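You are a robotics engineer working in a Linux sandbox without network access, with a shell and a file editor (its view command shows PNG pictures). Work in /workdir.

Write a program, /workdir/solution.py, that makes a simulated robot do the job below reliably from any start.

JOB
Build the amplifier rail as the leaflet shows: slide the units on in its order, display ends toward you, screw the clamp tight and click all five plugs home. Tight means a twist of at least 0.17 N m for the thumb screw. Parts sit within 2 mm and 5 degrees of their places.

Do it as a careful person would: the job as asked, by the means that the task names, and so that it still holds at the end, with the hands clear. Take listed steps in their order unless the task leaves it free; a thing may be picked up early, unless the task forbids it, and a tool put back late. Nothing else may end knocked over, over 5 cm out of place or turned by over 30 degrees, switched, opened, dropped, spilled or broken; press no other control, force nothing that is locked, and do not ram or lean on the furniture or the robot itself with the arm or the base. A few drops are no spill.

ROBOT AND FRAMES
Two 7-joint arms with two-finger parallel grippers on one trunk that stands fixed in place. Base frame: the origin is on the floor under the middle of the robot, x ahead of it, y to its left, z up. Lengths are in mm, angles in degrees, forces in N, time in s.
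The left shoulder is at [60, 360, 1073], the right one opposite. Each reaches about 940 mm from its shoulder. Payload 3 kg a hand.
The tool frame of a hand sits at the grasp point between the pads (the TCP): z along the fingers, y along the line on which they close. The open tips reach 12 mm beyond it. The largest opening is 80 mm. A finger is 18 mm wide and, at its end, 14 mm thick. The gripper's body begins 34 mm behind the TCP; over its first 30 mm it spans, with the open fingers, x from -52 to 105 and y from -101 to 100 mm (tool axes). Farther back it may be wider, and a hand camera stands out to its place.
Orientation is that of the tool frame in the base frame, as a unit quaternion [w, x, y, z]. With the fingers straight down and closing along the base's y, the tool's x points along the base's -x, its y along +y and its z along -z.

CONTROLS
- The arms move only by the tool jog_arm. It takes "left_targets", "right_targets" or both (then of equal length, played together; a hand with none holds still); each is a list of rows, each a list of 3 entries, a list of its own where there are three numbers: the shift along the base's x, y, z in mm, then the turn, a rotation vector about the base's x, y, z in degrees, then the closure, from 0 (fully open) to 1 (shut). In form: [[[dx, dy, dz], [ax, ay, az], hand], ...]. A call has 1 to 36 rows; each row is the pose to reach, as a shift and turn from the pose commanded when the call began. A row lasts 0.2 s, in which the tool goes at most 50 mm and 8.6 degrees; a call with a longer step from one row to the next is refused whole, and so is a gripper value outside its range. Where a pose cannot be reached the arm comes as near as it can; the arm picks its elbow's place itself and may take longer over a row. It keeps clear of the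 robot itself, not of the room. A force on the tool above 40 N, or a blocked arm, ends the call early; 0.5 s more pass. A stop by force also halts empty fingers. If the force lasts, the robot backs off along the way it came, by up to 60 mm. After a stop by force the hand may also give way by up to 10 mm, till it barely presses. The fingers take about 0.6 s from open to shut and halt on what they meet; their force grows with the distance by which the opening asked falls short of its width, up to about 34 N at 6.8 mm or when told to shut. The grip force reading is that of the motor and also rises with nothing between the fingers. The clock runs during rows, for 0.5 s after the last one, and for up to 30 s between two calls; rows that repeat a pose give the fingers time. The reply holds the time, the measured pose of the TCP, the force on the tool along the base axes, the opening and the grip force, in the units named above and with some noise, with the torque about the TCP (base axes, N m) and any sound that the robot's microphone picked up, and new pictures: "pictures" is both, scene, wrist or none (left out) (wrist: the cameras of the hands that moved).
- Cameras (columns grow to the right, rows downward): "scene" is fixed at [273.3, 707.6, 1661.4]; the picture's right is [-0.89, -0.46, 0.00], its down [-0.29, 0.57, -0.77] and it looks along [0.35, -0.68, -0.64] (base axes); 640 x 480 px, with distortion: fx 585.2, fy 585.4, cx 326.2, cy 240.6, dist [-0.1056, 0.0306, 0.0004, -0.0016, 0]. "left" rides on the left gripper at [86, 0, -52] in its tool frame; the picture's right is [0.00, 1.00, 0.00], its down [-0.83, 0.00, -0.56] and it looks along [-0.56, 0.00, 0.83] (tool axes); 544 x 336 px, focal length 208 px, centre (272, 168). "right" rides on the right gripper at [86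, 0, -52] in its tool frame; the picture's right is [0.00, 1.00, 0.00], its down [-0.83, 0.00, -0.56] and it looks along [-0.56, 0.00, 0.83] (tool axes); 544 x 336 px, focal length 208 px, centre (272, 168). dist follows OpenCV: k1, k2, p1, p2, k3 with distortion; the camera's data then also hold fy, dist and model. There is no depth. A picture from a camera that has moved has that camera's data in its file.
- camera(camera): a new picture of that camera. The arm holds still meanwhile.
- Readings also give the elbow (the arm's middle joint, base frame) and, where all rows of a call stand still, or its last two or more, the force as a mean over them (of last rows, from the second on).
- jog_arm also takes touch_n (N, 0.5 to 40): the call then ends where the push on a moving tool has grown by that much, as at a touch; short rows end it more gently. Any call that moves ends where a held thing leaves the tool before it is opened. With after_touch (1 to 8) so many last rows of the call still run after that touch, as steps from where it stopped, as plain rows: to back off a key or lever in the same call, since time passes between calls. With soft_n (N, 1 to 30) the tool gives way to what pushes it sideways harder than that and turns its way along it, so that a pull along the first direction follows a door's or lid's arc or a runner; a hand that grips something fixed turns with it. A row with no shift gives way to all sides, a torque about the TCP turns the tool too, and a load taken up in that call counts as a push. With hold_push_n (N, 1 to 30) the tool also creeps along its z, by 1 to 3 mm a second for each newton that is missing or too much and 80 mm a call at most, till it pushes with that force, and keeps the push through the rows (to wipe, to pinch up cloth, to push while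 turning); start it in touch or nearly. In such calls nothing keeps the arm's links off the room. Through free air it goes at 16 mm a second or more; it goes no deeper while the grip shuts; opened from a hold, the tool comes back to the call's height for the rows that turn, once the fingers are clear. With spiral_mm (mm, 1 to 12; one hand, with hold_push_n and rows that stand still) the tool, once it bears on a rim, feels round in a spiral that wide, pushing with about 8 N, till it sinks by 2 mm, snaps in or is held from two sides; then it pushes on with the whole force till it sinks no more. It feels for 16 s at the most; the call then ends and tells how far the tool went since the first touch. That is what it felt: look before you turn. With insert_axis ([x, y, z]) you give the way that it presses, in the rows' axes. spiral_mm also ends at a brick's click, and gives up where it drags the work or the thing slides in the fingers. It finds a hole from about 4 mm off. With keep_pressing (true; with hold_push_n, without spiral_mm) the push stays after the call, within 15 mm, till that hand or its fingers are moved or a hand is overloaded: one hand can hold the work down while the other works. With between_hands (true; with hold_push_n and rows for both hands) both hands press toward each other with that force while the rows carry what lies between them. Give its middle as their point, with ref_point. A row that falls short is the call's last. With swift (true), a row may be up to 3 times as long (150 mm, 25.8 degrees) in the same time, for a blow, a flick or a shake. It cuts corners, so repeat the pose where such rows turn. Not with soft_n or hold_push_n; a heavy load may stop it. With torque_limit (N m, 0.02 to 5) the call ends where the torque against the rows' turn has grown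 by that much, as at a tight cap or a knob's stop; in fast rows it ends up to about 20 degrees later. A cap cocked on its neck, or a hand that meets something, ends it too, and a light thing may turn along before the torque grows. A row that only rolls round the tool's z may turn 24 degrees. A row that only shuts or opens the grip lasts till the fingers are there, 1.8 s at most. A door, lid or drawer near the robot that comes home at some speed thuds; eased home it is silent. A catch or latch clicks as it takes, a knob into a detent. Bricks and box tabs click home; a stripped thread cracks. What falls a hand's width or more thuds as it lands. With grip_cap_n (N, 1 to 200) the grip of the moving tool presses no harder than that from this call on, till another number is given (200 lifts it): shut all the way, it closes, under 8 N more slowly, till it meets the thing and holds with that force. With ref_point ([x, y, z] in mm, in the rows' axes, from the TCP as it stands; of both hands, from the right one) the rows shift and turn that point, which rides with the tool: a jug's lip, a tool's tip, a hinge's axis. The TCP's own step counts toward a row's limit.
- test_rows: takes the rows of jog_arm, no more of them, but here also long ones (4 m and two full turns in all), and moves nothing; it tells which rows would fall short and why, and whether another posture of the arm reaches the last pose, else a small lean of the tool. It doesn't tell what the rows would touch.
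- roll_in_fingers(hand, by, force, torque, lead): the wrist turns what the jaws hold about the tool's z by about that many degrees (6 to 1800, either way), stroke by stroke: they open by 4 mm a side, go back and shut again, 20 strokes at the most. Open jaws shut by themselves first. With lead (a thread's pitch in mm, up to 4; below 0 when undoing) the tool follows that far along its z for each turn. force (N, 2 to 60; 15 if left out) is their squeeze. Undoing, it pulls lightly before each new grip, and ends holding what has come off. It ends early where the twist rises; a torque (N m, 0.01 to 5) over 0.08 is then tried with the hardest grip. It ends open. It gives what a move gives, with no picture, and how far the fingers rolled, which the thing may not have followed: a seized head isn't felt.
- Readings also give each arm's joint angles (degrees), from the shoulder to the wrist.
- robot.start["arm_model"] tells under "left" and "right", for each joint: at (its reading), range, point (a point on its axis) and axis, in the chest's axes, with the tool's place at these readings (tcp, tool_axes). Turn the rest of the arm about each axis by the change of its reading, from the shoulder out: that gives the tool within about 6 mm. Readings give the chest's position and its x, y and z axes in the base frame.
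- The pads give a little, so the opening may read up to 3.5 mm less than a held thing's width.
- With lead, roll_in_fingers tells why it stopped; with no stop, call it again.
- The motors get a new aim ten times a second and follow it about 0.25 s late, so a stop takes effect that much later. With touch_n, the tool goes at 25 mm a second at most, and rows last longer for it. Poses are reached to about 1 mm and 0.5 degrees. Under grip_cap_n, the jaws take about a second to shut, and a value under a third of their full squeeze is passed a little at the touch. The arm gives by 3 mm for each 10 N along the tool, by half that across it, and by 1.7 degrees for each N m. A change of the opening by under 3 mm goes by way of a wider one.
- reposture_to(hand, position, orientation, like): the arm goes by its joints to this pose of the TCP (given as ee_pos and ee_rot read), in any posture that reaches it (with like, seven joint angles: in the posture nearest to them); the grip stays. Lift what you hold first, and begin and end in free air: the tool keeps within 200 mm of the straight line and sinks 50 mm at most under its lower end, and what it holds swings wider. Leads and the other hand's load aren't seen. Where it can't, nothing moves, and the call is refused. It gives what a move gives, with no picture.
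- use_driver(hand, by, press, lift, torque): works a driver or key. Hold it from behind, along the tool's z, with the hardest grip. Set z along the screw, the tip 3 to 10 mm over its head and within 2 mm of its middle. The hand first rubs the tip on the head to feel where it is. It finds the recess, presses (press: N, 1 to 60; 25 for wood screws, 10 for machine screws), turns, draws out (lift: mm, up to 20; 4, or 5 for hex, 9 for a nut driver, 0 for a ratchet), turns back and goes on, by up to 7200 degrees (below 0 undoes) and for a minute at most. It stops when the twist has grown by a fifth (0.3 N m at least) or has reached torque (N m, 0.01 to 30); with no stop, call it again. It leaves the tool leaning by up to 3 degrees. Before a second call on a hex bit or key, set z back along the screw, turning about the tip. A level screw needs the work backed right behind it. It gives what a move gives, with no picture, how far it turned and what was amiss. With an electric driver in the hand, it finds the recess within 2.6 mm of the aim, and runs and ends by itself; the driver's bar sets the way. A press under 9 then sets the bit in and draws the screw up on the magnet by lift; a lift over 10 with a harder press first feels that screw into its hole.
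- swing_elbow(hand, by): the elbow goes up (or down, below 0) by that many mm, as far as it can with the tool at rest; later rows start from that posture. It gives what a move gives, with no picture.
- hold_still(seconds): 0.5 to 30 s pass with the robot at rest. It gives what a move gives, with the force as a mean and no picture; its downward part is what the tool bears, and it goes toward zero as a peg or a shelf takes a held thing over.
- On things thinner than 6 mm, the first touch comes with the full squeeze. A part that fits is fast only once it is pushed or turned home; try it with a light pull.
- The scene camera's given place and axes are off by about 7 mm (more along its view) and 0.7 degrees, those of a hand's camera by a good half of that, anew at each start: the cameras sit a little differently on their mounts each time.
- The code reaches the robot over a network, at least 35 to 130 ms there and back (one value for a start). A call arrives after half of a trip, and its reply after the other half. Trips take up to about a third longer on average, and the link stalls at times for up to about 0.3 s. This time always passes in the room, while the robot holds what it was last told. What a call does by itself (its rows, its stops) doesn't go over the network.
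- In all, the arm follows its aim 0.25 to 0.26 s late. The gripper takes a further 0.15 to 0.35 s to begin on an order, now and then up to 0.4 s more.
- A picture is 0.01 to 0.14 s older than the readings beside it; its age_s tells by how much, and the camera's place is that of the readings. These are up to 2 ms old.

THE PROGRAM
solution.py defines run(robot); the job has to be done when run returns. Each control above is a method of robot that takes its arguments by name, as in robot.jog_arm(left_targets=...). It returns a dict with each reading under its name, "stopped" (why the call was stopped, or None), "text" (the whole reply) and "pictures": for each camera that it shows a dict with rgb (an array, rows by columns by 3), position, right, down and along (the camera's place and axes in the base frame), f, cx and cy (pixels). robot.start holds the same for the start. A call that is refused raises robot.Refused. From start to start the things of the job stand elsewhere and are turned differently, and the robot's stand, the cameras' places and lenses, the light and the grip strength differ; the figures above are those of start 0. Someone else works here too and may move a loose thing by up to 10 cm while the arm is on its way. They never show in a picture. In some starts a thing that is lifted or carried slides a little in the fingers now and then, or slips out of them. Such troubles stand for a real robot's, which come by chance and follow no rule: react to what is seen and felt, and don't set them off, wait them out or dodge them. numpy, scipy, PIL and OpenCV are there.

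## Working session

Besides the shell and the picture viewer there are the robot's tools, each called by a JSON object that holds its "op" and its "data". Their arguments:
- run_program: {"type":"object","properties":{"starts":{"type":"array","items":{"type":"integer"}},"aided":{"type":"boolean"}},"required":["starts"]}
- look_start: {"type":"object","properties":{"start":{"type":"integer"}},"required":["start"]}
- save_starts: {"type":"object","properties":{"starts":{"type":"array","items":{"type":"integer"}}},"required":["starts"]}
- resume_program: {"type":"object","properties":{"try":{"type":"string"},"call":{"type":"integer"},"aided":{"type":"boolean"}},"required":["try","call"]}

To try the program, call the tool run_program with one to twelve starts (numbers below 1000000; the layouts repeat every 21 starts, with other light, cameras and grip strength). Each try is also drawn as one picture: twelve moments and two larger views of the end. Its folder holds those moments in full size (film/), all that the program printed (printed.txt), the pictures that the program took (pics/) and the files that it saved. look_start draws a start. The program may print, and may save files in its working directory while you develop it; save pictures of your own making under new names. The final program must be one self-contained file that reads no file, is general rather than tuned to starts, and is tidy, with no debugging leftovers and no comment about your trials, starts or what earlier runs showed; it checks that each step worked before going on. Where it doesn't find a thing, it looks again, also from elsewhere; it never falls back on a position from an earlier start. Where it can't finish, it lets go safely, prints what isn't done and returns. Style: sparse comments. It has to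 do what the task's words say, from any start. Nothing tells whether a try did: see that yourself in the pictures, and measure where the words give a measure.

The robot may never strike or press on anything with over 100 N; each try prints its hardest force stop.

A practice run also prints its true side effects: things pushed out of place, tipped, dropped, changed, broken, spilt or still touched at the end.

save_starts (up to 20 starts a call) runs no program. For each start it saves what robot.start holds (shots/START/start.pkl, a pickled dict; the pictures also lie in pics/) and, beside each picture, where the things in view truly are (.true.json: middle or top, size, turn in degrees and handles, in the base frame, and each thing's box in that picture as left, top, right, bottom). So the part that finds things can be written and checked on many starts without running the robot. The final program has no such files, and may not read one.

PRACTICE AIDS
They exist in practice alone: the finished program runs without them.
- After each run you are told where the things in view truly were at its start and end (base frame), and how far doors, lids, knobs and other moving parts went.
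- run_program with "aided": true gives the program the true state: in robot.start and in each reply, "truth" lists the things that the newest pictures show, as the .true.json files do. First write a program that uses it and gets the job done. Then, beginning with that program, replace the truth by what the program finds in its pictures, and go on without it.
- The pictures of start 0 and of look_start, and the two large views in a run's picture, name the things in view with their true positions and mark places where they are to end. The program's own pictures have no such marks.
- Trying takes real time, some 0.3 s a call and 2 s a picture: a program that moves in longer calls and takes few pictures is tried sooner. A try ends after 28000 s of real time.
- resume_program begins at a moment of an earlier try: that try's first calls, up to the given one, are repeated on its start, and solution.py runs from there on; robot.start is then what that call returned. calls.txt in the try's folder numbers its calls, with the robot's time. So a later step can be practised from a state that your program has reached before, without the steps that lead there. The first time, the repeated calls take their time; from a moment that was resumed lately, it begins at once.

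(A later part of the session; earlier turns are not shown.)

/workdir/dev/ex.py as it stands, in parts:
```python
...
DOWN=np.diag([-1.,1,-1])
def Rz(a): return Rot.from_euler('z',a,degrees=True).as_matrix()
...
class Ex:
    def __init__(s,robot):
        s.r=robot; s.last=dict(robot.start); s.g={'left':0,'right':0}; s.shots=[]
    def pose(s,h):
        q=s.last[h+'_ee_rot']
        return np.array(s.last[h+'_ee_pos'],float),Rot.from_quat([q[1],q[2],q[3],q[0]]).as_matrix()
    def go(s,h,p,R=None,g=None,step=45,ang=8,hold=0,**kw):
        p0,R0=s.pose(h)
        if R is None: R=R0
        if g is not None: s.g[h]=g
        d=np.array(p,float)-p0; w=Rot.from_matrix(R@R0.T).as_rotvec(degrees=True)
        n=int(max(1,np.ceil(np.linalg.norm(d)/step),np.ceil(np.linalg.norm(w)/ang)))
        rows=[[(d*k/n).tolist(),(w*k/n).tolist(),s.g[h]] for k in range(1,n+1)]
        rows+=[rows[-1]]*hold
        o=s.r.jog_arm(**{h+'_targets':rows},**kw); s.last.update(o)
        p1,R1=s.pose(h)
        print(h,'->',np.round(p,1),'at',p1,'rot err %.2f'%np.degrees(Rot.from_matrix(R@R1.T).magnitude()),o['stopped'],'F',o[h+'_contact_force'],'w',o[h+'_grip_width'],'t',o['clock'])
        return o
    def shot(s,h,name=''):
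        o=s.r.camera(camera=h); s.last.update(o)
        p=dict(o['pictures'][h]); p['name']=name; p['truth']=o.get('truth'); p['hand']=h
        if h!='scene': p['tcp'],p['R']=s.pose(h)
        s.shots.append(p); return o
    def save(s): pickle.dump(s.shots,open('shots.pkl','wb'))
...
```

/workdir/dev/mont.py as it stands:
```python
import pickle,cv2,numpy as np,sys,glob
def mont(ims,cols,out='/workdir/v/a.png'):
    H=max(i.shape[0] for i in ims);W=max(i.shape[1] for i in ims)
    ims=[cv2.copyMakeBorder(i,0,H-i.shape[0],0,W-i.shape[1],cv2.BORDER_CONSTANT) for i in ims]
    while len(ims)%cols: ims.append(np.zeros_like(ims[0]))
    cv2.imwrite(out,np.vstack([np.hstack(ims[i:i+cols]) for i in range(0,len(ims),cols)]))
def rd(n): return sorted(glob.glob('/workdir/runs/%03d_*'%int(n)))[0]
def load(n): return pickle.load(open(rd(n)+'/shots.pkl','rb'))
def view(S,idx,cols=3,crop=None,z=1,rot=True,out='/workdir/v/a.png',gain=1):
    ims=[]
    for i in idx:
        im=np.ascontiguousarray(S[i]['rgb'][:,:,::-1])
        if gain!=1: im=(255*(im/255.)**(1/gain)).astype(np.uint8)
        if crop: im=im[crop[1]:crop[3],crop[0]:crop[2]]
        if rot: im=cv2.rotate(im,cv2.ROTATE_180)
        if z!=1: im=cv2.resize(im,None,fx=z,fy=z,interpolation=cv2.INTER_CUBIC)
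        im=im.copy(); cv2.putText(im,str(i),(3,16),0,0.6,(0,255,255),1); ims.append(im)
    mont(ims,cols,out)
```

{"op": "run_program", "data": {"starts": [3], "aided": true}}

```text
start 3: the program ran to its end; ended at 42 s after 37 calls; force stops 0; side effects: none; picture: runs/005_start3/film.png
truly, at the start (base frame, mm): gateway unit middle [826.0, -518.0, 758.0], turned -6.0 degrees; rail amplifier middle [630.0, -412.0, 759.0], turned -140.0 degrees; rail amplifier middle [642.0, -323.0, 759.0], turned -178.0 degrees; rail amplifier middle [750.0, -460.0, 759.0], turned 111.0 degrees; rail amplifier middle [639.0, -201.0, 759.0], turned 101.0 degrees; end unit middle [794.0, -232.0, 758.0], turned -179.0 degrees; end clamp middle [579.0, -313.0, 750.0], turned 168.0 degrees; terminal plug middle [678.0, 162.0, 752.0], turned -177.0 degrees; amplifier plug middle [794.0, -156.0, 752.0], turned 0.0 degrees; amplifier plug middle [577.0, -85.0, 752.0], turned -143.0 degrees; amplifier plug middle [807.0, 72.0, 752.0], turned -90.0 degrees; amplifier plug middle [688.0, -114.0, 758.0], turned -109.0 degrees; thumb screw middle [790.0, -39.0, 748.0], turned -72.0 degrees; plug board middle [715.0, 52.0, 753.0], turned -90.0 degrees; amplifier rail leaflet middle [941.0, -160.0, 873.0], turned -88.0 degrees
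truly, at the end (base frame, mm): gateway unit middle [826.0, -518.0, 758.0], turned -6.0 degrees; rail amplifier middle [630.0, -412.0, 759.0], turned -140.0 degrees; rail amplifier middle [642.0, -323.0, 759.0], turned -178.0 degrees; rail amplifier middle [750.0, -460.0, 759.0], turned 111.0 degrees; rail amplifier middle [639.0, -201.0, 759.0], turned 101.0 degrees; end unit middle [794.0, -232.0, 758.0], turned -179.0 degrees; end clamp middle [579.0, -313.0, 750.0], turned 168.0 degrees; terminal plug middle [678.0, 162.0, 752.0], turned -177.0 degrees; amplifier plug middle [794.0, -156.0, 752.0], turned 0.0 degrees; amplifier plug middle [577.0, -85.0, 752.0], turned -143.0 degrees; amplifier plug middle [688.0, -114.0, 758.0], turned -109.0 degrees; thumb screw middle [790.0, -39.0, 748.0], turned -72.0 degrees; plug board middle [715.0, 52.0, 753.0], turned -90.0 degrees; amplifier rail leaflet middle [941.0, -160.0, 873.0], turned -88.0 degrees
0], 'yaw': 0.0, 'tilt': 0, 'foot_top_z': [740.0, 764.0]}, {'name': 'amplifier plug', 'centre': [577.0, -85.0, 752.0], 'size': [10.0, 18.0, 24.0], 'yaw': -143.0, 'tilt': 0, 'foot_top_z': [740.0, 764.0]}, {'name': 'amplifier plug', 'centre': [807.0, 72.0, 752.0], 'size': [10.0, 18.0, 24.0], 'yaw': -90.0, 'tilt': 0, 'foot_top_z': [740.0, 764.0]}, {'name': 'amplifier plug', 'centre': [688.0, -114.0, 758.0], 'size': [10.0, 18.0, 24.0], 'yaw': -109.0, 'tilt': 0, 'foot_top_z': [746.0, 770.0]}, {'name': 'thumb screw', 'centre': [790.0, -39.0, 748.0], 'size': [24.0, 24.0, 58.0], 'yaw': -72.0, 'tilt': 78, 'foot_top_z': [728.0, 769.0]}, {'name': 'amplifier rail leaflet', 'centre': [941.0, -160.0, 873.0], 'size': [420.0, 193.0, 265.0], 'yaw': -88.0, 'tilt': 0, 'foot_top_z': [740.0, 1005.0]}, {'name': 'plug board', 'centre': [715.0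, 52.0, 753.0], 'size': [136.0, 110.0, 26.0], 'yaw': -90.0, 'tilt': 0, 'foot_top_z': [740.0, 766.0]}], 'pictures': {}}
right -> [ 560 -120  930] at [ 558.8 -120.1  928.4] rot err 0.26 None F [0.4, -0.6, -0.6] w 80.1 t 16.6
left -> [560 250 930] at [558.2 252.2 931.1] rot err 0.34 None F [-0.5, 0.3, -0.5] w 80.2 t 19.6
left -> [ 560.   100.  1004.8] at [ 558.4   99.4 1005.3] rot err 0.37 None F [-1.6, 0.0, 0.5] w 80.2 t 22.0
right -> [ 560 -120  930] at [ 560.1 -119.7  929.9] rot err 0.00 None F [1.1, 0.4, 0.0] w 80.1 t 22.9
right -> [ 560 -120  930] at [ 560.2 -120.1  930.3] rot err 0.00 None F [0.0, -0.3, 0.3] w 80.1 t 23.9
right -> [ 560 -120  930] at [ 560.7 -120.4  930.5] rot err 0.13 None F [-0.2, -0.6, -0.2] w 80.1 t 25.9
right -> [ 560 -120  930] at [ 559.2 -119.7  930.4] rot err 0.03 None F [-0.1, 0.0, 0.3] w 80.1 t 26.9
right -> [ 560 -120  930] at [ 559.8 -120.   929.9] rot err 0.20 None F [-0.2, 0.0, 0.6] w 80.1 t 28.9
right -> [ 560 -120  930] at [ 559.8 -119.9  930. ] rot err 0.20 None F [0.4, 0.3, -0.5] w 80.1 t 29.9
right -> [ 560 -120  930] at [ 560.7 -120.4  930.5] rot err 0.24 None F [-0.2, -0.4, -0.1] w 80.1 t 31.9
right -> [ 560 -120  930] at [ 560.7 -120.3  930.6] rot err 0.23 None F [-0.5, -0.1, -0.6] w 80.1 t 32.8
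right -> [ 560 -120  930] at [ 558.9 -119.5  928.6] rot err 0.12 None F [-0.3, 0.0, -0.9] w 24.2 t 38.2
right -> [ 560 -120  930] at [ 560.  -119.   929.7] rot err 0.16 None F [0.2, -0.1, 0.0] w 24.2 t 39.2
right -> [ 560 -120  930] at [ 560.  -121.7  930.1] rot err 0.23 None F [0.7, -0.8, 0.3] w 24.2 t 41.2
right -> [ 560 -120  930] at [ 560.3 -118.8  930.4] rot err 0.57 None F [0.5, -0.4, 0.1] w 24.2 t 42.2
```

```bash
cd /workdir; head -42 runs/005*/printed.txt | cut -c1-700; cd dev; python3 -c "
from mont import *
S=load(5)
view(S,range(6),3,crop=(150,20,400,300),z=2.2,gain=1.3)
"
```

```text
left -> [ 480  300 1050] at [ 481.7  299.3 1048.6] rot err 0.26 None F [-0.6, -0.8, -0.2] w 80.2 t 2.2
right -> [ 600. -300.  900.] at [ 598.7 -298.2  899. ] rot err 0.11 None F [0.3, 0.1, 0.4] w 80.1 t 4.4
right -> [ 600. -300.  900.] at [ 600.3 -300.9  900.8] rot err 0.00 None F [0.2, -0.6, -0.3] w 80.1 t 5.4
right -> [ 600. -300.  900.] at [ 600.2 -300.9  900.7] rot err 0.00 None F [0.1, 0.1, -0.4] w 80.1 t 6.3
right -> [ 600. -300.  900.] at [ 600.  -299.7  899.8] rot err 0.00 None F [-1.1, 0.3, 0.7] w 80.1 t 7.3
clock: 7.3
left_ee_pos: [482.6, 299.2, 1048.8]
left_ee_rot: [0.0, 0.0, 1.0, 0.0]
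left_contact_force: [0.3, 0.3, 0.5]
left_wrist_torque: [0.01, 0.0, -0.01]
left_grip_width: 80.2
left_grasp_force: 0.1
left_joint angles: [13.9, -19.5, -5.5, 142.8, -2.2, 56.6, 9.9]
left_elbow: [36.2, 374.4, 1397.9]
right_ee_pos: [600.0, -299.7, 899.8]
right_ee_rot: [0.0, 0.0, 1.0, 0.0]
right_contact_force: [-1.1, 0.3, 0.7]
right_wrist_torque: [0.02, -0.02, 0.0]
right_grip_width: 80.1
right_grasp_force: 0.0
right_joint angles: [-5.0, 14.1, 11.3, 128.5, -4.5, 37.8, 9.5]
right_elbow: [212.9, -356.6, 1361.4]
right joints allow a turn about the tool's z of: [110.0, -250.0]
chest position: [-0.1, 0.0, 1073.1]
chest axes: [[1.0, 0.0, 0.0], [0.0, 1.0, 0.0], [0.0, 0.0, 1.0]]
right -> [ 600.5 -300.   900. ] at [ 600.8 -299.4  899.7] rot err 0.00 None F [0.5, 0.0, -0.3] w 80.1 t 8.2
right -> [ 601. -300.  900.] at [ 601.1 -300.4  899.9] rot err 0.00 None F [-0.5, -0.5, 0.7] w 80.1 t 9.2
right -> [ 601.  -299.5  900. ] at [ 601.  -300.5  900.7] rot err 0.00 None F [1.0, -0.5, -0.5] w 80.1 t 10.2
right -> [ 601. -299.  900.] at [ 600.7 -299.1  899.5] rot err 0.00 None F [0.0, -0.2, 0.7] w 80.1 t 11.1
right -> [ 601.  -299.   900.5] at [ 601.5 -298.7  900.4] rot err 0.00 None F [0.4, 0.7, -0.5] w 80.1 t 12.1
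right -> [ 601. -299.  901.] at [ 601.5 -298.7  901.5] rot err 0.00 None F [-0.4, -0.1, 0.4] w 80.1 t 13.1
right -> [ 600. -300.  900.] at [ 600.  -300.5  900.6] rot err 0.00 None F [1.0, 0.1, 0.4] w 80.1 t 14.0
right -> [ 600. -300.  900.] at [ 599.8 -299.3  899.3] rot err 0.00 None F [-0.1, 0.1, -0.2] w 80.1 t 15.0
{'stopped': None, 'text': 'right hand would fall short: row 1 (row 1: the arm is stretched; short by 41.0 mm and 0.0 degrees; no clear posture reaches the last pose from here)', 'right hand would fall short': 'row 1 (row 1: the arm is stretched; short by 41.0 mm and 0.0 degrees; no clear posture reaches the last pose from here)', 'truth': [{'name': 'gateway unit', 'centre': [826.0, -518.0, 758.0], 'size': [24.0, 72.0, 36.0], 'yaw': -6.0, 'tilt': 0, 'foot_top_z': [740.0, 776.0]}, {'name': 'rail amplifier', 'centre': [630.0, -412.0, 759.0], 'size': [12.0, 72.0, 38.0], 'yaw': -140.0, 'tilt': 0, 'foot_top_z': [740.0, 778.0]}, {'name': 'rail amplifier', 'centre': [642.0, -323.0, 759.0], 'size': [
{'stopped': None, 'text': 'every row is in reach', 'every row is in reach': '', 'truth': [{'name': 'gateway unit', 'centre': [826.0, -518.0, 758.0], 'size': [24.0, 72.0, 36.0], 'yaw': -6.0, 'tilt': 0, 'foot_top_z': [740.0, 776.0]}, {'name': 'rail amplifier', 'centre': [630.0, -412.0, 759.0], 'size': [12.0, 72.0, 38.0], 'yaw': -140.0, 'tilt': 0, 'foot_top_z': [740.0, 778.0]}, {'name': 'rail amplifier', 'centre': [642.0, -323.0, 759.0], 'size': [12.0, 72.0, 38.0], 'yaw': -178.0, 'tilt': 0, 'foot_top_z': [740.0, 778.0]}, {'name': 'rail amplifier', 'centre': [750.0, -460.0, 759.0], 'size': [12.0, 72.0, 38.0], 'yaw': 111.0, 'tilt': 0, 'foot_top_z': [740.0, 778.0]}, {'name': 'rail amplifier', 'cen
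right -> [ 560 -120  930] at [ 558.8 -120.1  928.4] rot err 0.26 None F [0.4, -0.6, -0.6] w 80.1 t 16.6
left -> [560 250 930] at [558.2 252.2 931.1] rot err 0.34 None F [-0.5, 0.3, -0.5] w 80.2 t 19.6
left -> [ 560.   100.  1004.8] at [ 558.4   99.4 1005.3] rot err 0.37 None F [-1.6, 0.0, 0.5] w 80.2 t 22.0
right -> [ 560 -120  930] at [ 560.1 -119.7  929.9] rot err 0.00 None F [1.1, 0.4, 0.0] w 80.1 t 22.9
right -> [ 560 -120  930] at [ 560.2 -120.1  930.3] rot err 0.00 None F [0.0, -0.3, 0.3] w 80.1 t 23.9
right -> [ 560 -120  930] at [ 560.7 -120.4  930.5] rot err 0.13 None F [-0.2, -0.6, -0.2] w 80.1 t 25.9
right -> [ 560 -120  930] at [ 559.2 -119.7  930.4] rot err 0.03 None F [-0.1, 0.0, 0.3] w 80.1 t 26.9
```

View /workdir/v/a.png

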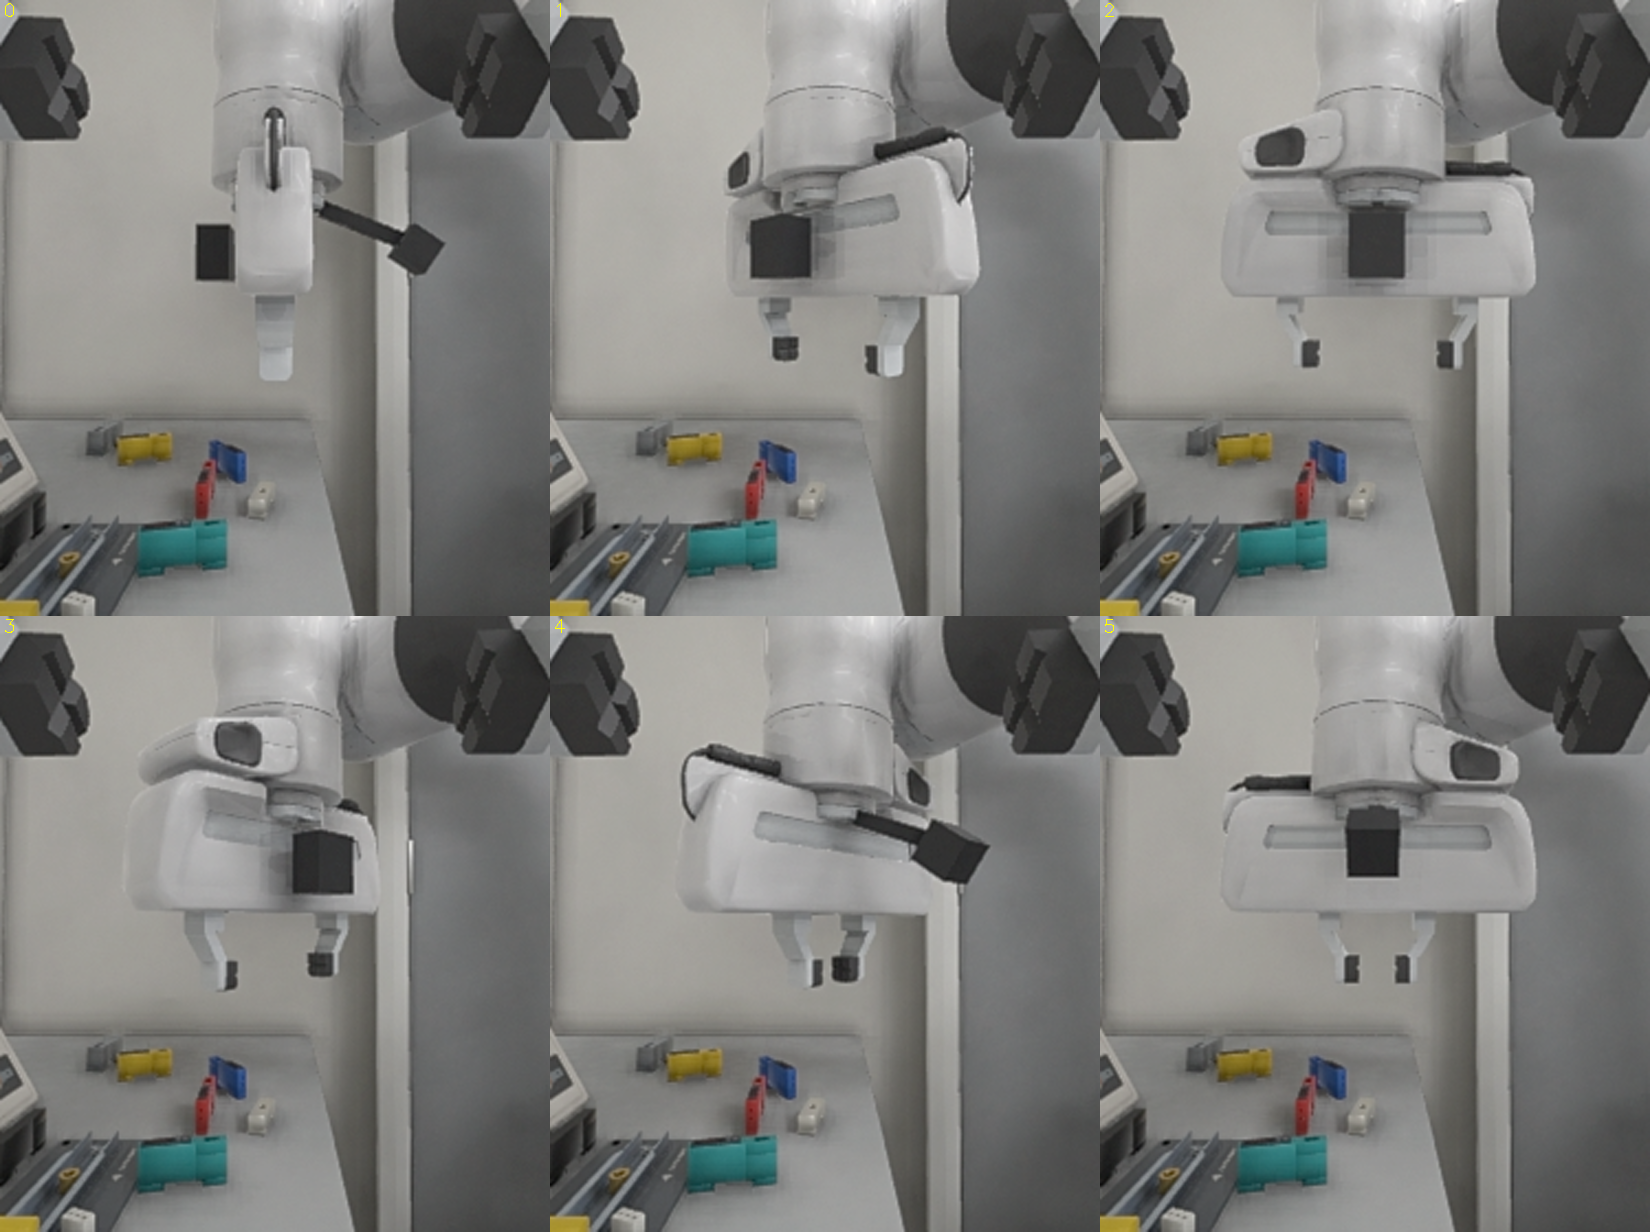

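```bash
cd /workdir; cat >> dev/ex.py <<'E'
def look(e,h,cam,target,roll_up=(0,0,1)):
    a=np.array(target,float)-cam; a/=np.linalg.norm(a)
    d=np.array(roll_up,float); d-=a*(d@a); d/=np.linalg.norm(d); r=np.cross(d,a)
    M=np.array([[0,1,0],[-0.827,0,-0.5622],[-0.5622,0,0.827]]).T
    R=np.array([r,d,a]).T@M.T
    e.go(h,np.array(cam)-R@np.array([86,0,-52.]),R,hold=1)
E
cat > solution.py <<'E'
import sys; sys.path.insert(0,'/workdir/dev')
from ex import *
def run(robot):
    e=Ex(robot)
    h='right'
    p=np.array([700,-200,860.])
    e.go('left',[480,300,1050])
    o=e.go(h,p,DOWN,hold=1)
    for k in range(10):
        o=robot.hold_still(seconds=0.5); print('still',o['clock'],o['right_ee_pos'],o['right_ee_rot'],o['left_ee_pos'],o['right_joint angles'])
    for k in range(6):
        o=robot.jog_arm(right_targets=[[[0,0,0],[0,0,0],0]]); print('zero',o['clock'],o['right_ee_pos'],o['right_ee_rot'],o['right_joint angles'])
    for d in [[0,0,-1]]*6+[[0.5,0,0]]*6+[[0,0.5,0]]*6+[[0,-0.5,0]]*4+[[0,0,10],[0,0,-10]]*3+[[0,30,0],[0,-30,0]]*2:
        o=robot.jog_arm(right_targets=[[d,[0,0,0],0]]); a=o['right_ee_pos']
        o=robot.hold_still(seconds=1); print('step',d,a,o['right_ee_pos'],o['right_ee_rot'])
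E
```

```text
(no output)
```

{"op": "run_program", "data": {"starts": [3], "aided": true}}

```text
start 3: the program ran to its end; ended at 95 s after 82 calls; force stops 0; side effects: none; picture: runs/006_start3/film.png
truly, at the start (base frame, mm): gateway unit middle [826.0, -518.0, 758.0], turned -6.0 degrees; rail amplifier middle [630.0, -412.0, 759.0], turned -140.0 degrees; rail amplifier middle [642.0, -323.0, 759.0], turned -178.0 degrees; rail amplifier middle [750.0, -460.0, 759.0], turned 111.0 degrees; rail amplifier middle [639.0, -201.0, 759.0], turned 101.0 degrees; end unit middle [794.0, -232.0, 758.0], turned -179.0 degrees; end clamp middle [579.0, -313.0, 750.0], turned 168.0 degrees; terminal plug middle [678.0, 162.0, 752.0], turned -177.0 degrees; amplifier plug middle [794.0, -156.0, 752.0], turned 0.0 degrees; amplifier plug middle [577.0, -85.0, 752.0], turned -143.0 degrees; amplifier plug middle [807.0, 72.0, 752.0], turned -90.0 degrees; amplifier plug middle [688.0, -114.0, 758.0], turned -109.0 degrees; thumb screw middle [790.0, -39.0, 748.0], turned -72.0 degrees; plug board middle [715.0, 52.0, 753.0], turned -90.0 degrees; amplifier rail leaflet middle [941.0, -160.0, 873.0], turned -88.0 degrees
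truly, at the end (base frame, mm): gateway unit middle [826.0, -518.0, 758.0], turned -6.0 degrees; rail amplifier middle [630.0, -412.0, 759.0], turned -140.0 degrees; rail amplifier middle [642.0, -323.0, 759.0], turned -178.0 degrees; rail amplifier middle [750.0, -460.0, 759.0], turned 111.0 degrees; rail amplifier middle [639.0, -201.0, 759.0], turned 101.0 degrees; end unit middle [794.0, -232.0, 758.0], turned -179.0 degrees; end clamp middle [579.0, -313.0, 750.0], turned 168.0 degrees; terminal plug middle [678.0, 162.0, 752.0], turned -177.0 degrees; amplifier plug middle [794.0, -156.0, 752.0], turned 0.0 degrees; amplifier plug middle [577.0, -85.0, 752.0], turned -143.0 degrees; amplifier plug middle [807.0, 72.0, 752.0], turned -90.0 degrees; amplifier plug middle [688.0, -114.0, 758.0], turned -109.0 degrees; thumb screw middle [790.0, -39.0, 748.0], turned -72.0 degrees; amplifier rail leaflet middle [941.0, -160.0, 873.0], turned -88.0 degrees; plug board middle [715.0, 52.0, 753.0], turned -90.0 degrees
 [699.7, -199.9, 857.1] [699.6, -199.9, 857.6] [0.0, 0.0, 1.0, 0.0]
step [0, 0, -1] [699.6, -199.9, 856.6] [699.6, -199.9, 856.7] [0.0, 0.0, 1.0, 0.0]
step [0, 0, -1] [699.8, -200.2, 855.1] [699.7, -200.1, 855.1] [0.0, 0.0, 1.0, 0.0]
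step [0, 0, -1] [699.6, -200.1, 853.8] [699.5, -200.1, 853.9] [0.0, 0.0, 1.0, 0.0]
step [0.5, 0, 0] [700.0, -200.9, 853.8] [699.9, -200.8, 853.7] [0.0, 0.0, 1.0, 0.0]
step [0.5, 0, 0] [701.0, -200.8, 853.7] [700.9, -200.7, 853.8] [0.0, 0.0, 1.0, 0.0]
step [0.5, 0, 0] [700.9, -200.7, 853.7] [700.9, -200.7, 853.7] [0.0, 0.0, 1.0, 0.0]
step [0.5, 0, 0] [701.8, -200.1, 854.0] [701.8, -200.1, 854.1] [0.0, 0.0, 1.0, 0.0]
step [0.5, 0, 0] [701.8, -200.1, 854.0] [701.8, -200.1, 854.0] [0.0, 0.0, 1.0, 0.0]
step [0.5, 0, 0] [703.2, -201.1, 853.9] [703.2, -201.1, 854.0] [0.0, 0.0, 1.0, 0.0]
step [0, 0.5, 0] [702.7, -200.1, 853.8] [702.7, -200.1, 853.8] [0.0, 0.0, 1.0, 0.0]
step [0, 0.5, 0] [702.4, -198.9, 853.8] [702.5, -199.0, 853.8] [0.0, 0.0, 1.0, 0.0]
step [0, 0.5, 0] [702.5, -199.0, 853.8] [702.5, -199.0, 853.8] [0.0, 0.0, 1.0, 0.0]
step [0, 0.5, 0] [703.5, -198.7, 853.7] [703.5, -198.8, 853.8] [0.0, 0.0, 1.0, 0.0]
step [0, 0.5, 0] [703.2, -197.8, 853.7] [703.2, -197.8, 853.7] [0.0, 0.0, 1.0, 0.0]
step [0, 0.5, 0] [702.7, -196.9, 853.8] [702.7, -197.0, 853.9] [0.0, 0.0, 1.0, 0.0]
step [0, -0.5, 0] [703.3, -197.9, 853.8] [703.3, -197.9, 853.8] [0.0, 0.0, 1.0, 0.0]
step [0, -0.5, 0] [703.3, -197.9, 853.8] [703.3, -197.9, 853.8] [0.0, 0.0, 1.0, 0.0]
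step [0, -0.5, 0] [703.3, -197.9, 853.8] [703.3, -197.9, 853.8] [0.0, 0.0, 1.0, 0.0]
step [0, -0.5, 0] [703.5, -198.8, 853.8] [703.5, -198.8, 853.8] [0.0, 0.0, 1.0, 0.0]
step [0, 0, 10] [703.5, -198.8, 863.6] [703.4, -198.8, 863.4] [0.0, 0.0, 1.0, 0.0]
step [0, 0, -10] [703.6, -198.3, 853.8] [703.6, -198.4, 853.7] [0.0, 0.0, 1.0, 0.0]
step [0, 0, 10] [703.8, -198.8, 863.4] [703.8, -198.8, 863.4] [0.0, 0.0, 1.0, 0.0]
step [0, 0, -10] [703.5, -198.7, 854.5] [703.6, -198.7, 854.5] [0.0, 0.0, 1.0, 0.0]
step [0, 0, 10] [702.8, -199.2, 863.5] [702.9, -199.1, 863.9] [0.0, 0.0, 1.0, 0.0]
step [0, 0, -10] [703.2, -199.0, 854.2] [703.5, -199.0, 853.6] [0.0, 0.0, 1.0, 0.0]
step [0, 30, 0] [703.2, -169.5, 854.1] [703.2, -169.5, 854.1] [0.0, 0.0, 1.0, 0.0]
step [0, -30, 0] [703.8, -199.2, 855.2] [704.3, -199.8, 855.1] [0.0, 0.0, 1.0, 0.0]
step [0, 30, 0] [704.1, -169.7, 854.5] [704.2, -170.2, 854.9] [0.0, 0.0, 1.0, 0.0]
step [0, -30, 0] [703.4, -199.3, 852.9] [703.9, -200.1, 853.0] [0.0, 0.0, 1.0, 0.0]
```

```bash
cd /workdir; head -22 runs/006*/printed.txt | cut -c1-200
```

```text
left -> [ 480  300 1050] at [ 481.7  299.5 1048.5] rot err 0.16 None F [0.4, 0.2, -0.9] w 80.2 t 2.3
right -> [ 700. -200.  860.] at [ 697.1 -198.3  859.9] rot err 0.11 None F [0.1, -0.5, 0.2] w 80.1 t 5.1
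still 6.1 [697.1, -198.3, 859.8] [0.0, 0.0, 1.0, 0.0] [482.3, 299.4, 1048.5] [4.1, 34.6, 11.1, 102.3, -9.1, 43.9, 19.9]
still 7.2 [697.1, -198.3, 859.8] [0.0, 0.0, 1.0, 0.0] [482.3, 299.4, 1048.5] [4.1, 34.6, 11.1, 102.3, -9.1, 43.9, 19.9]
still 8.2 [697.1, -198.3, 859.8] [0.0, 0.0, 1.0, 0.0] [482.3, 299.4, 1048.5] [4.1, 34.6, 11.1, 102.3, -9.1, 43.9, 19.9]
still 9.3 [697.1, -198.3, 859.8] [0.0, 0.0, 1.0, 0.0] [482.3, 299.4, 1048.5] [4.1, 34.6, 11.1, 102.3, -9.1, 43.9, 19.9]
still 10.3 [697.1, -198.3, 859.8] [0.0, 0.0, 1.0, 0.0] [482.3, 299.4, 1048.5] [4.1, 34.6, 11.1, 102.3, -9.1, 43.9, 19.9]
still 11.4 [697.1, -198.3, 859.8] [0.0, 0.0, 1.0, 0.0] [482.3, 299.4, 1048.5] [4.1, 34.6, 11.1, 102.3, -9.1, 43.9, 19.9]
still 12.4 [697.1, -198.3, 859.8] [0.0, 0.0, 1.0, 0.0] [482.3, 299.4, 1048.5] [4.1, 34.6, 11.1, 102.3, -9.1, 43.9, 19.9]
still 13.5 [697.1, -198.3, 859.8] [0.0, 0.0, 1.0, 0.0] [482.3, 299.4, 1048.5] [4.1, 34.6, 11.1, 102.3, -9.1, 43.9, 19.9]
still 14.5 [697.1, -198.3, 859.8] [0.0, 0.0, 1.0, 0.0] [482.3, 299.4, 1048.5] [4.1, 34.6, 11.1, 102.3, -9.1, 43.9, 19.9]
still 15.6 [697.1, -198.3, 859.8] [0.0, 0.0, 1.0, 0.0] [482.3, 299.4, 1048.5] [4.1, 34.6, 11.1, 102.3, -9.1, 43.9, 19.9]
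zero 16.3 [697.1, -198.3, 859.8] [0.0, 0.0, 1.0, 0.0] [4.1, 34.6, 11.1, 102.3, -9.1, 43.9, 19.9]
zero 17.1 [697.1, -198.3, 859.8] [0.0, 0.0, 1.0, 0.0] [4.1, 34.6, 11.1, 102.3, -9.1, 43.9, 19.9]
zero 17.9 [697.1, -198.3, 859.8] [0.0, 0.0, 1.0, 0.0] [4.1, 34.6, 11.1, 102.3, -9.1, 43.9, 19.9]
zero 18.6 [697.1, -198.3, 859.8] [0.0, 0.0, 1.0, 0.0] [4.1, 34.6, 11.1, 102.3, -9.1, 43.9, 19.9]
zero 19.4 [697.1, -198.3, 859.8] [0.0, 0.0, 1.0, 0.0] [4.1, 34.6, 11.1, 102.3, -9.1, 43.9, 19.9]
zero 20.1 [697.1, -198.3, 859.8] [0.0, 0.0, 1.0, 0.0] [4.1, 34.6, 11.1, 102.3, -9.1, 43.9, 19.9]
step [0, 0, -1] [698.7, -199.1, 858.7] [698.7, -199.0, 858.7] [0.0, 0.0, 1.0, 0.0]
step [0, 0, -1] [699.0, -200.0, 857.8] [699.0, -200.0, 857.8] [0.0, 0.0, 1.0, 0.0]
step [0, 0, -1] [699.7, -199.9, 857.1] [699.6, -199.9, 857.6] [0.0, 0.0, 1.0, 0.0]
step [0, 0, -1] [699.6, -199.9, 856.6] [699.6, -199.9, 856.7] [0.0, 0.0, 1.0, 0.0]
```

```bash
cd /workdir
python3 - <<'E'
s=open('dev/ex.py').read()
s=s.replace("s.shots=[]\n","s.shots=[]; s.cmd={h:s.pose(h) for h in ('left','right')}; s.quiet=False\n",1)
s=s.replace("p0,R0=s.pose(h)\n","p0,R0=s.cmd[h]\n")
s=s.replace("        print(h,'->'","        s.cmd[h]=(np.array(p,float),R) if not o['stopped'] and np.linalg.norm(p1-p)<8 else (p1,R1)\n        if not s.quiet or o['stopped']: print(h,'->'")
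s=s.replace("'t',o['clock'])","'gf',o[h+'_grasp_force'],'t',o['clock'],{k:v for k,v in o.items() if 'sound' in k or 'heard' in k})")
s=s.replace("        s.shots.append(p)","        p['hands']={k:s.pose(k)+(s.last[k+'_grip_width'],) for k in ('left','right')}\n        s.shots.append(p)")
open('dev/ex.py','w').write(s)
E
cat > solution.py <<'E'
import sys; sys.path.insert(0,'/workdir/dev')
from ex import *
def run(robot):
    e=Ex(robot); e.quiet=True
    h='right'
    e.go('left',[540,250,930],Rz(-90)@DOWN)
    look(e,'left',np.array([560,5,865.]),[560,-150,875])
    for name,c,a,z,w in [('amp',(639,-201),11,771,12),('clamp',(579,-313),78,758,18),('end',(794,-232),91,770,12),('gw',(826,-518),84,770,24),('plug',(794,-156),0,763,18)]:
        R=Rz(a)@DOWN; g=1-(w+20)/80
        e.go(h,[*c,900],R,g=g); e.go(h,[*c,z+40],hold=1); e.go(h,[*c,z],step=15,hold=1); e.shot(h,name+' pre')
        e.quiet=False
        o=e.go(h,[*c,z],g=1,hold=3); e.quiet=True
        e.go(h,[*c,900],step=30)
        e.shot(h,name+' held')
        for b in (90,45,0):
            e.go(h,[560,-150,890],Rz(b)@DOWN,hold=1); e.shot('left',name)
        e.go(h,[*c,900],R); e.go(h,[*c,z+20],hold=1); e.go(h,[*c,z+.5],step=8,hold=1); e.go(h,[*c,z+.5],g=g,hold=3); e.go(h,[*c,900])
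    e.save()
E
```

```text
(no output)
```

{"op": "run_program", "data": {"starts": [3], "aided": true}}

```text
start 3: the program ran to its end; ended at 123 s after 92 calls; force stops 2, the hardest at 43 N; side effects: none; picture: runs/007_start3/film.png
truly, at the start (base frame, mm): gateway unit middle [826.0, -518.0, 758.0], turned -6.0 degrees; rail amplifier middle [630.0, -412.0, 759.0], turned -140.0 degrees; rail amplifier middle [642.0, -323.0, 759.0], turned -178.0 degrees; rail amplifier middle [750.0, -460.0, 759.0], turned 111.0 degrees; rail amplifier middle [639.0, -201.0, 759.0], turned 101.0 degrees; end unit middle [794.0, -232.0, 758.0], turned -179.0 degrees; end clamp middle [579.0, -313.0, 750.0], turned 168.0 degrees; terminal plug middle [678.0, 162.0, 752.0], turned -177.0 degrees; amplifier plug middle [794.0, -156.0, 752.0], turned 0.0 degrees; amplifier plug middle [577.0, -85.0, 752.0], turned -143.0 degrees; amplifier plug middle [807.0, 72.0, 752.0], turned -90.0 degrees; amplifier plug middle [688.0, -114.0, 758.0], turned -109.0 degrees; thumb screw middle [790.0, -39.0, 748.0], turned -72.0 degrees; plug board middle [715.0, 52.0, 753.0], turned -90.0 degrees; amplifier rail leaflet middle [941.0, -160.0, 873.0], turned -88.0 degrees
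truly, at the end (base frame, mm): gateway unit middle [827.0, -517.0, 758.0], turned -6.0 degrees; rail amplifier middle [630.0, -412.0, 759.0], turned -140.0 degrees; rail amplifier middle [642.0, -323.0, 759.0], turned -178.0 degrees; rail amplifier middle [750.0, -460.0, 759.0], turned 111.0 degrees; rail amplifier middle [640.0, -200.0, 762.0], turned 99.0 degrees; end unit middle [794.0, -232.0, 758.0], turned 179.0 degrees; end clamp middle [574.0, -217.0, 750.0], turned 163.0 degrees; terminal plug middle [678.0, 162.0, 752.0], turned -177.0 degrees; amplifier plug middle [792.0, -157.0, 752.0], turned 0.0 degrees; amplifier plug middle [577.0, -85.0, 752.0], turned -143.0 degrees; amplifier plug middle [807.0, 72.0, 752.0], turned -90.0 degrees; amplifier plug middle [688.0, -114.0, 758.0], turned -109.0 degrees; thumb screw middle [790.0, -39.0, 748.0], turned -72.0 degrees; amplifier rail leaflet middle [948.0, -159.0, 873.0], turned -88.0 degrees; plug board middle [715.0, 52.0, 753.0], turned -90.0 degrees
right -> [ 639 -201  771] at [ 639.2 -200.9  770.3] rot err 0.16 None F [0.1, 0.2, 0.5] w 11.8 gf 27.9 t 13.4 {}
right -> [ 639 -201  900] at [ 566.9 -153.9  891.1] rot err 4.64 stopped in row 2 (left hand): the force on the tool passed its limit at 43 N (the readings are from after the stop) (hand on the other arm); the commanded pose is now the measured one F [1.6, 0.6, -1.9] w 11.8 gf 28.4 t 22.8 {}
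right -> [ 579 -313  758] at [ 578.1 -313.1  758.5] rot err 0.35 None F [0.2, -0.4, -0.1] w 0.3 gf 21.9 t 35.6 {}
right -> [ 560 -150  890] at [ 553.2 -151.6  892.2] rot err 18.99 stopped in row 6 (right hand): the force on the tool passed its limit at 40 N (the readings are from after the stop); the commanded pose is now the measured one F [0.5, 0.3, 0.4] w 0.3 gf 0.1 t 42.5 {}
right -> [ 794 -232  770] at [ 793.8 -233.1  768.5] rot err 0.89 None F [0.2, -1.4, -0.1] w 11.5 gf 27.6 t 56.8 {}
right -> [ 826 -518  770] at [ 826.3 -518.2  769.2] rot err 0.66 None F [0.7, 0.3, 0.2] w 23.8 gf 28.3 t 79.4 {}
right -> [ 794 -156  763] at [ 794.1 -156.4  761.6] rot err 0.62 None F [-0.5, 0.4, -0.1] w 17.4 gf 28.1 t 105.5 {}
```

```bash
cd /workdir/dev; python3 -c "
from mont import *
S=load(7)
view(S,[2,3,4,7,8,9,12,13,14,17,18,19,22,23,24],3,crop=(207,130,337,205),z=4,gain=1.4)
view(S,[1,6,11,16,21],5,crop=(222,150,322,336),z=3,gain=1.3,out='/workdir/v/b.png')
"
```

```text
(no output)
```

View /workdir/v/a.png

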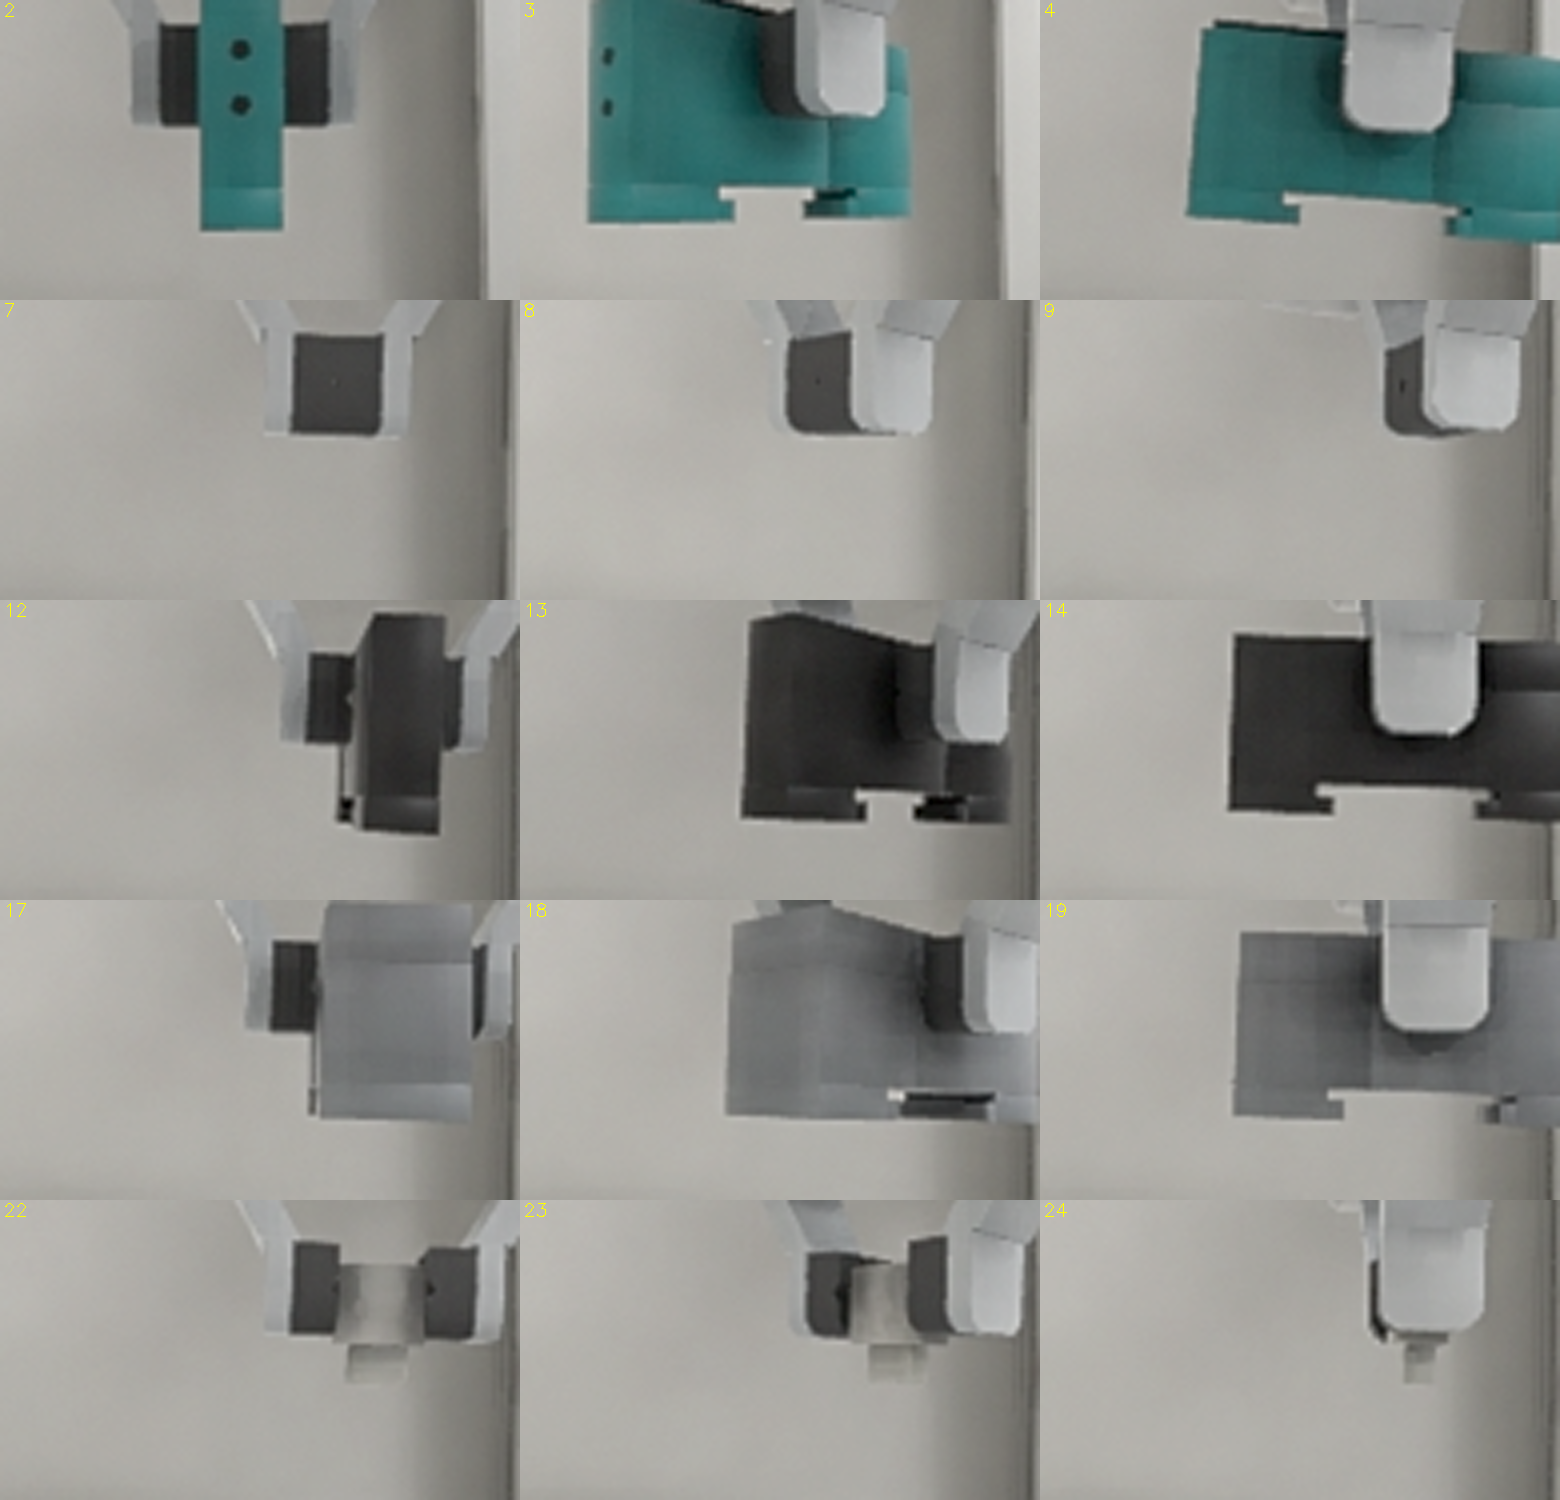

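View /workdir/v/b.png

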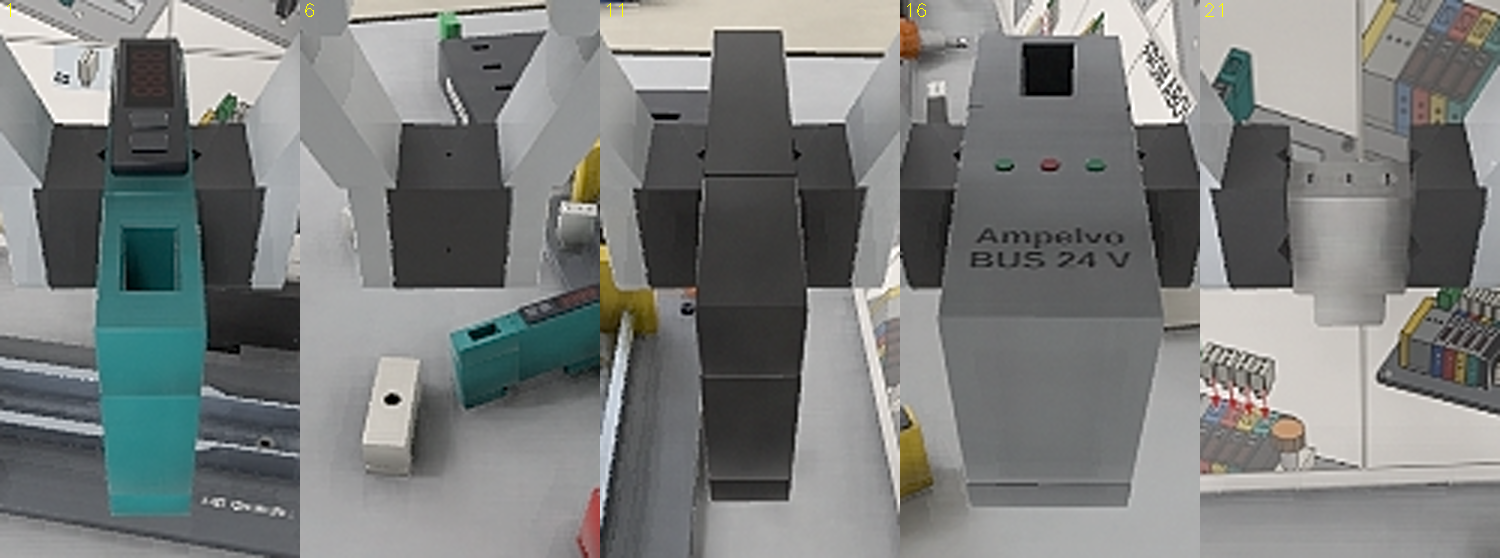

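```bash
cd /workdir/dev; cat > ba.py <<'E'
import cv2,numpy as np,pickle
from scipy.optimize import least_squares
from scipy.spatial.transform import Rotation as Rot
from mont import *
def cam(s,d):
    R=np.array([s['right'],s['down'],s['along']]).T
    u,_,vt=np.linalg.svd(R); R=u@vt
    return np.array(s['position'])+R@d[:3], R@Rot.from_rotvec(d[3:6],degrees=True).as_matrix()
def rays(s,d,uv):
    c,R=cam(s,d); f=s['f']*(1+d[6]) if len(d)>6 else s['f']
    cx,cy=(s['cx']-.5,s['cy']-.5)
    v=np.c_[(uv[:,0]-cx)/f,(uv[:,1]-cy)/f,np.ones(len(uv))]@R.T
    return c,v/np.linalg.norm(v,axis=1)[:,None]
def res(si,sj,a,b,d):
    c1,v1=rays(si,d,a); c2,v2=rays(sj,d,b); t=c2-c1; t/=np.linalg.norm(t)
    n1=np.cross(t,v1); n2=np.cross(t,v2)
    return (n1*v2).sum(1)/np.sqrt((n1**2).sum(1)+(n2**2).sum(1))*208
def calib(S,free=6):
    sift=cv2.SIFT_create(contrastThreshold=0.02); F=[]
    for s in S:
        g=cv2.resize(cv2.cvtColor(s['rgb'],cv2.COLOR_RGB2GRAY),None,fx=2,fy=2,interpolation=cv2.INTER_CUBIC)
        k,de=sift.detectAndCompute(g,None); F.append(((np.array([p.pt for p in k])-0.25+.5)/2-.5,de))
    P=[]
    for i in range(len(S)):
        for j in range(i):
            if np.linalg.norm(S[i]['position']-S[j]['position'])<25: continue
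            m=[a for a,b in cv2.BFMatcher().knnMatch(F[i][1],F[j][1],k=2) if a.distance<.7*b.distance]
            if len(m)<8: continue
            a=F[i][0][[x.queryIdx for x in m]]; b=F[j][0][[x.trainIdx for x in m]]
            ok=(np.abs(res(S[i],S[j],a,b,np.zeros(6)))<6)&(np.linalg.norm(a-b,axis=1)>3)
            if ok.sum()>=6: P.append((i,j,a[ok][:60],b[ok][:60]))
    f=lambda d:np.concatenate([res(S[i],S[j],a,b,d) for i,j,a,b in P])
    d=np.zeros(free)
    for sc in (1,.3): d=least_squares(f,d,loss='cauchy',f_scale=sc).x
    print(len(P),'pairs',len(f(d)),'med',np.median(np.abs(f(np.zeros(free)))),np.median(np.abs(f(d))),d.round(3))
    return d
if __name__=='__main__':
    S=load(3)+load(4)
    calib(S);calib(S,7);calib(load(4));calib(S[::2]);calib(S[1::2])
E
python3 ba.py
```

```text
236 pairs 6916 med 0.3502531675150048 0.2768108828417403 [ 4.500e-02 -2.362e+00  2.280e-01  4.800e-02  2.000e-03  4.400e-02]
236 pairs 6916 med 0.3502531675150048 0.27687477044959063 [ 1.600e-02 -2.369e+00  3.250e-01  4.700e-02  8.000e-03  4.500e-02
 -1.000e-03]
122 pairs 2451 med 0.6583229457243297 0.3213621324582318 [-0.026 -2.652  0.786  0.019  0.027  0.018]
52 pairs 1442 med 0.33710074854781097 0.222418133227133 [-0.333 -2.302 -0.116  0.035  0.031 -0.004]
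56 pairs 1592 med 0.3671632912810328 0.3022013324194016 [ 0.028 -1.708 -0.359  0.099  0.03   0.007]
```

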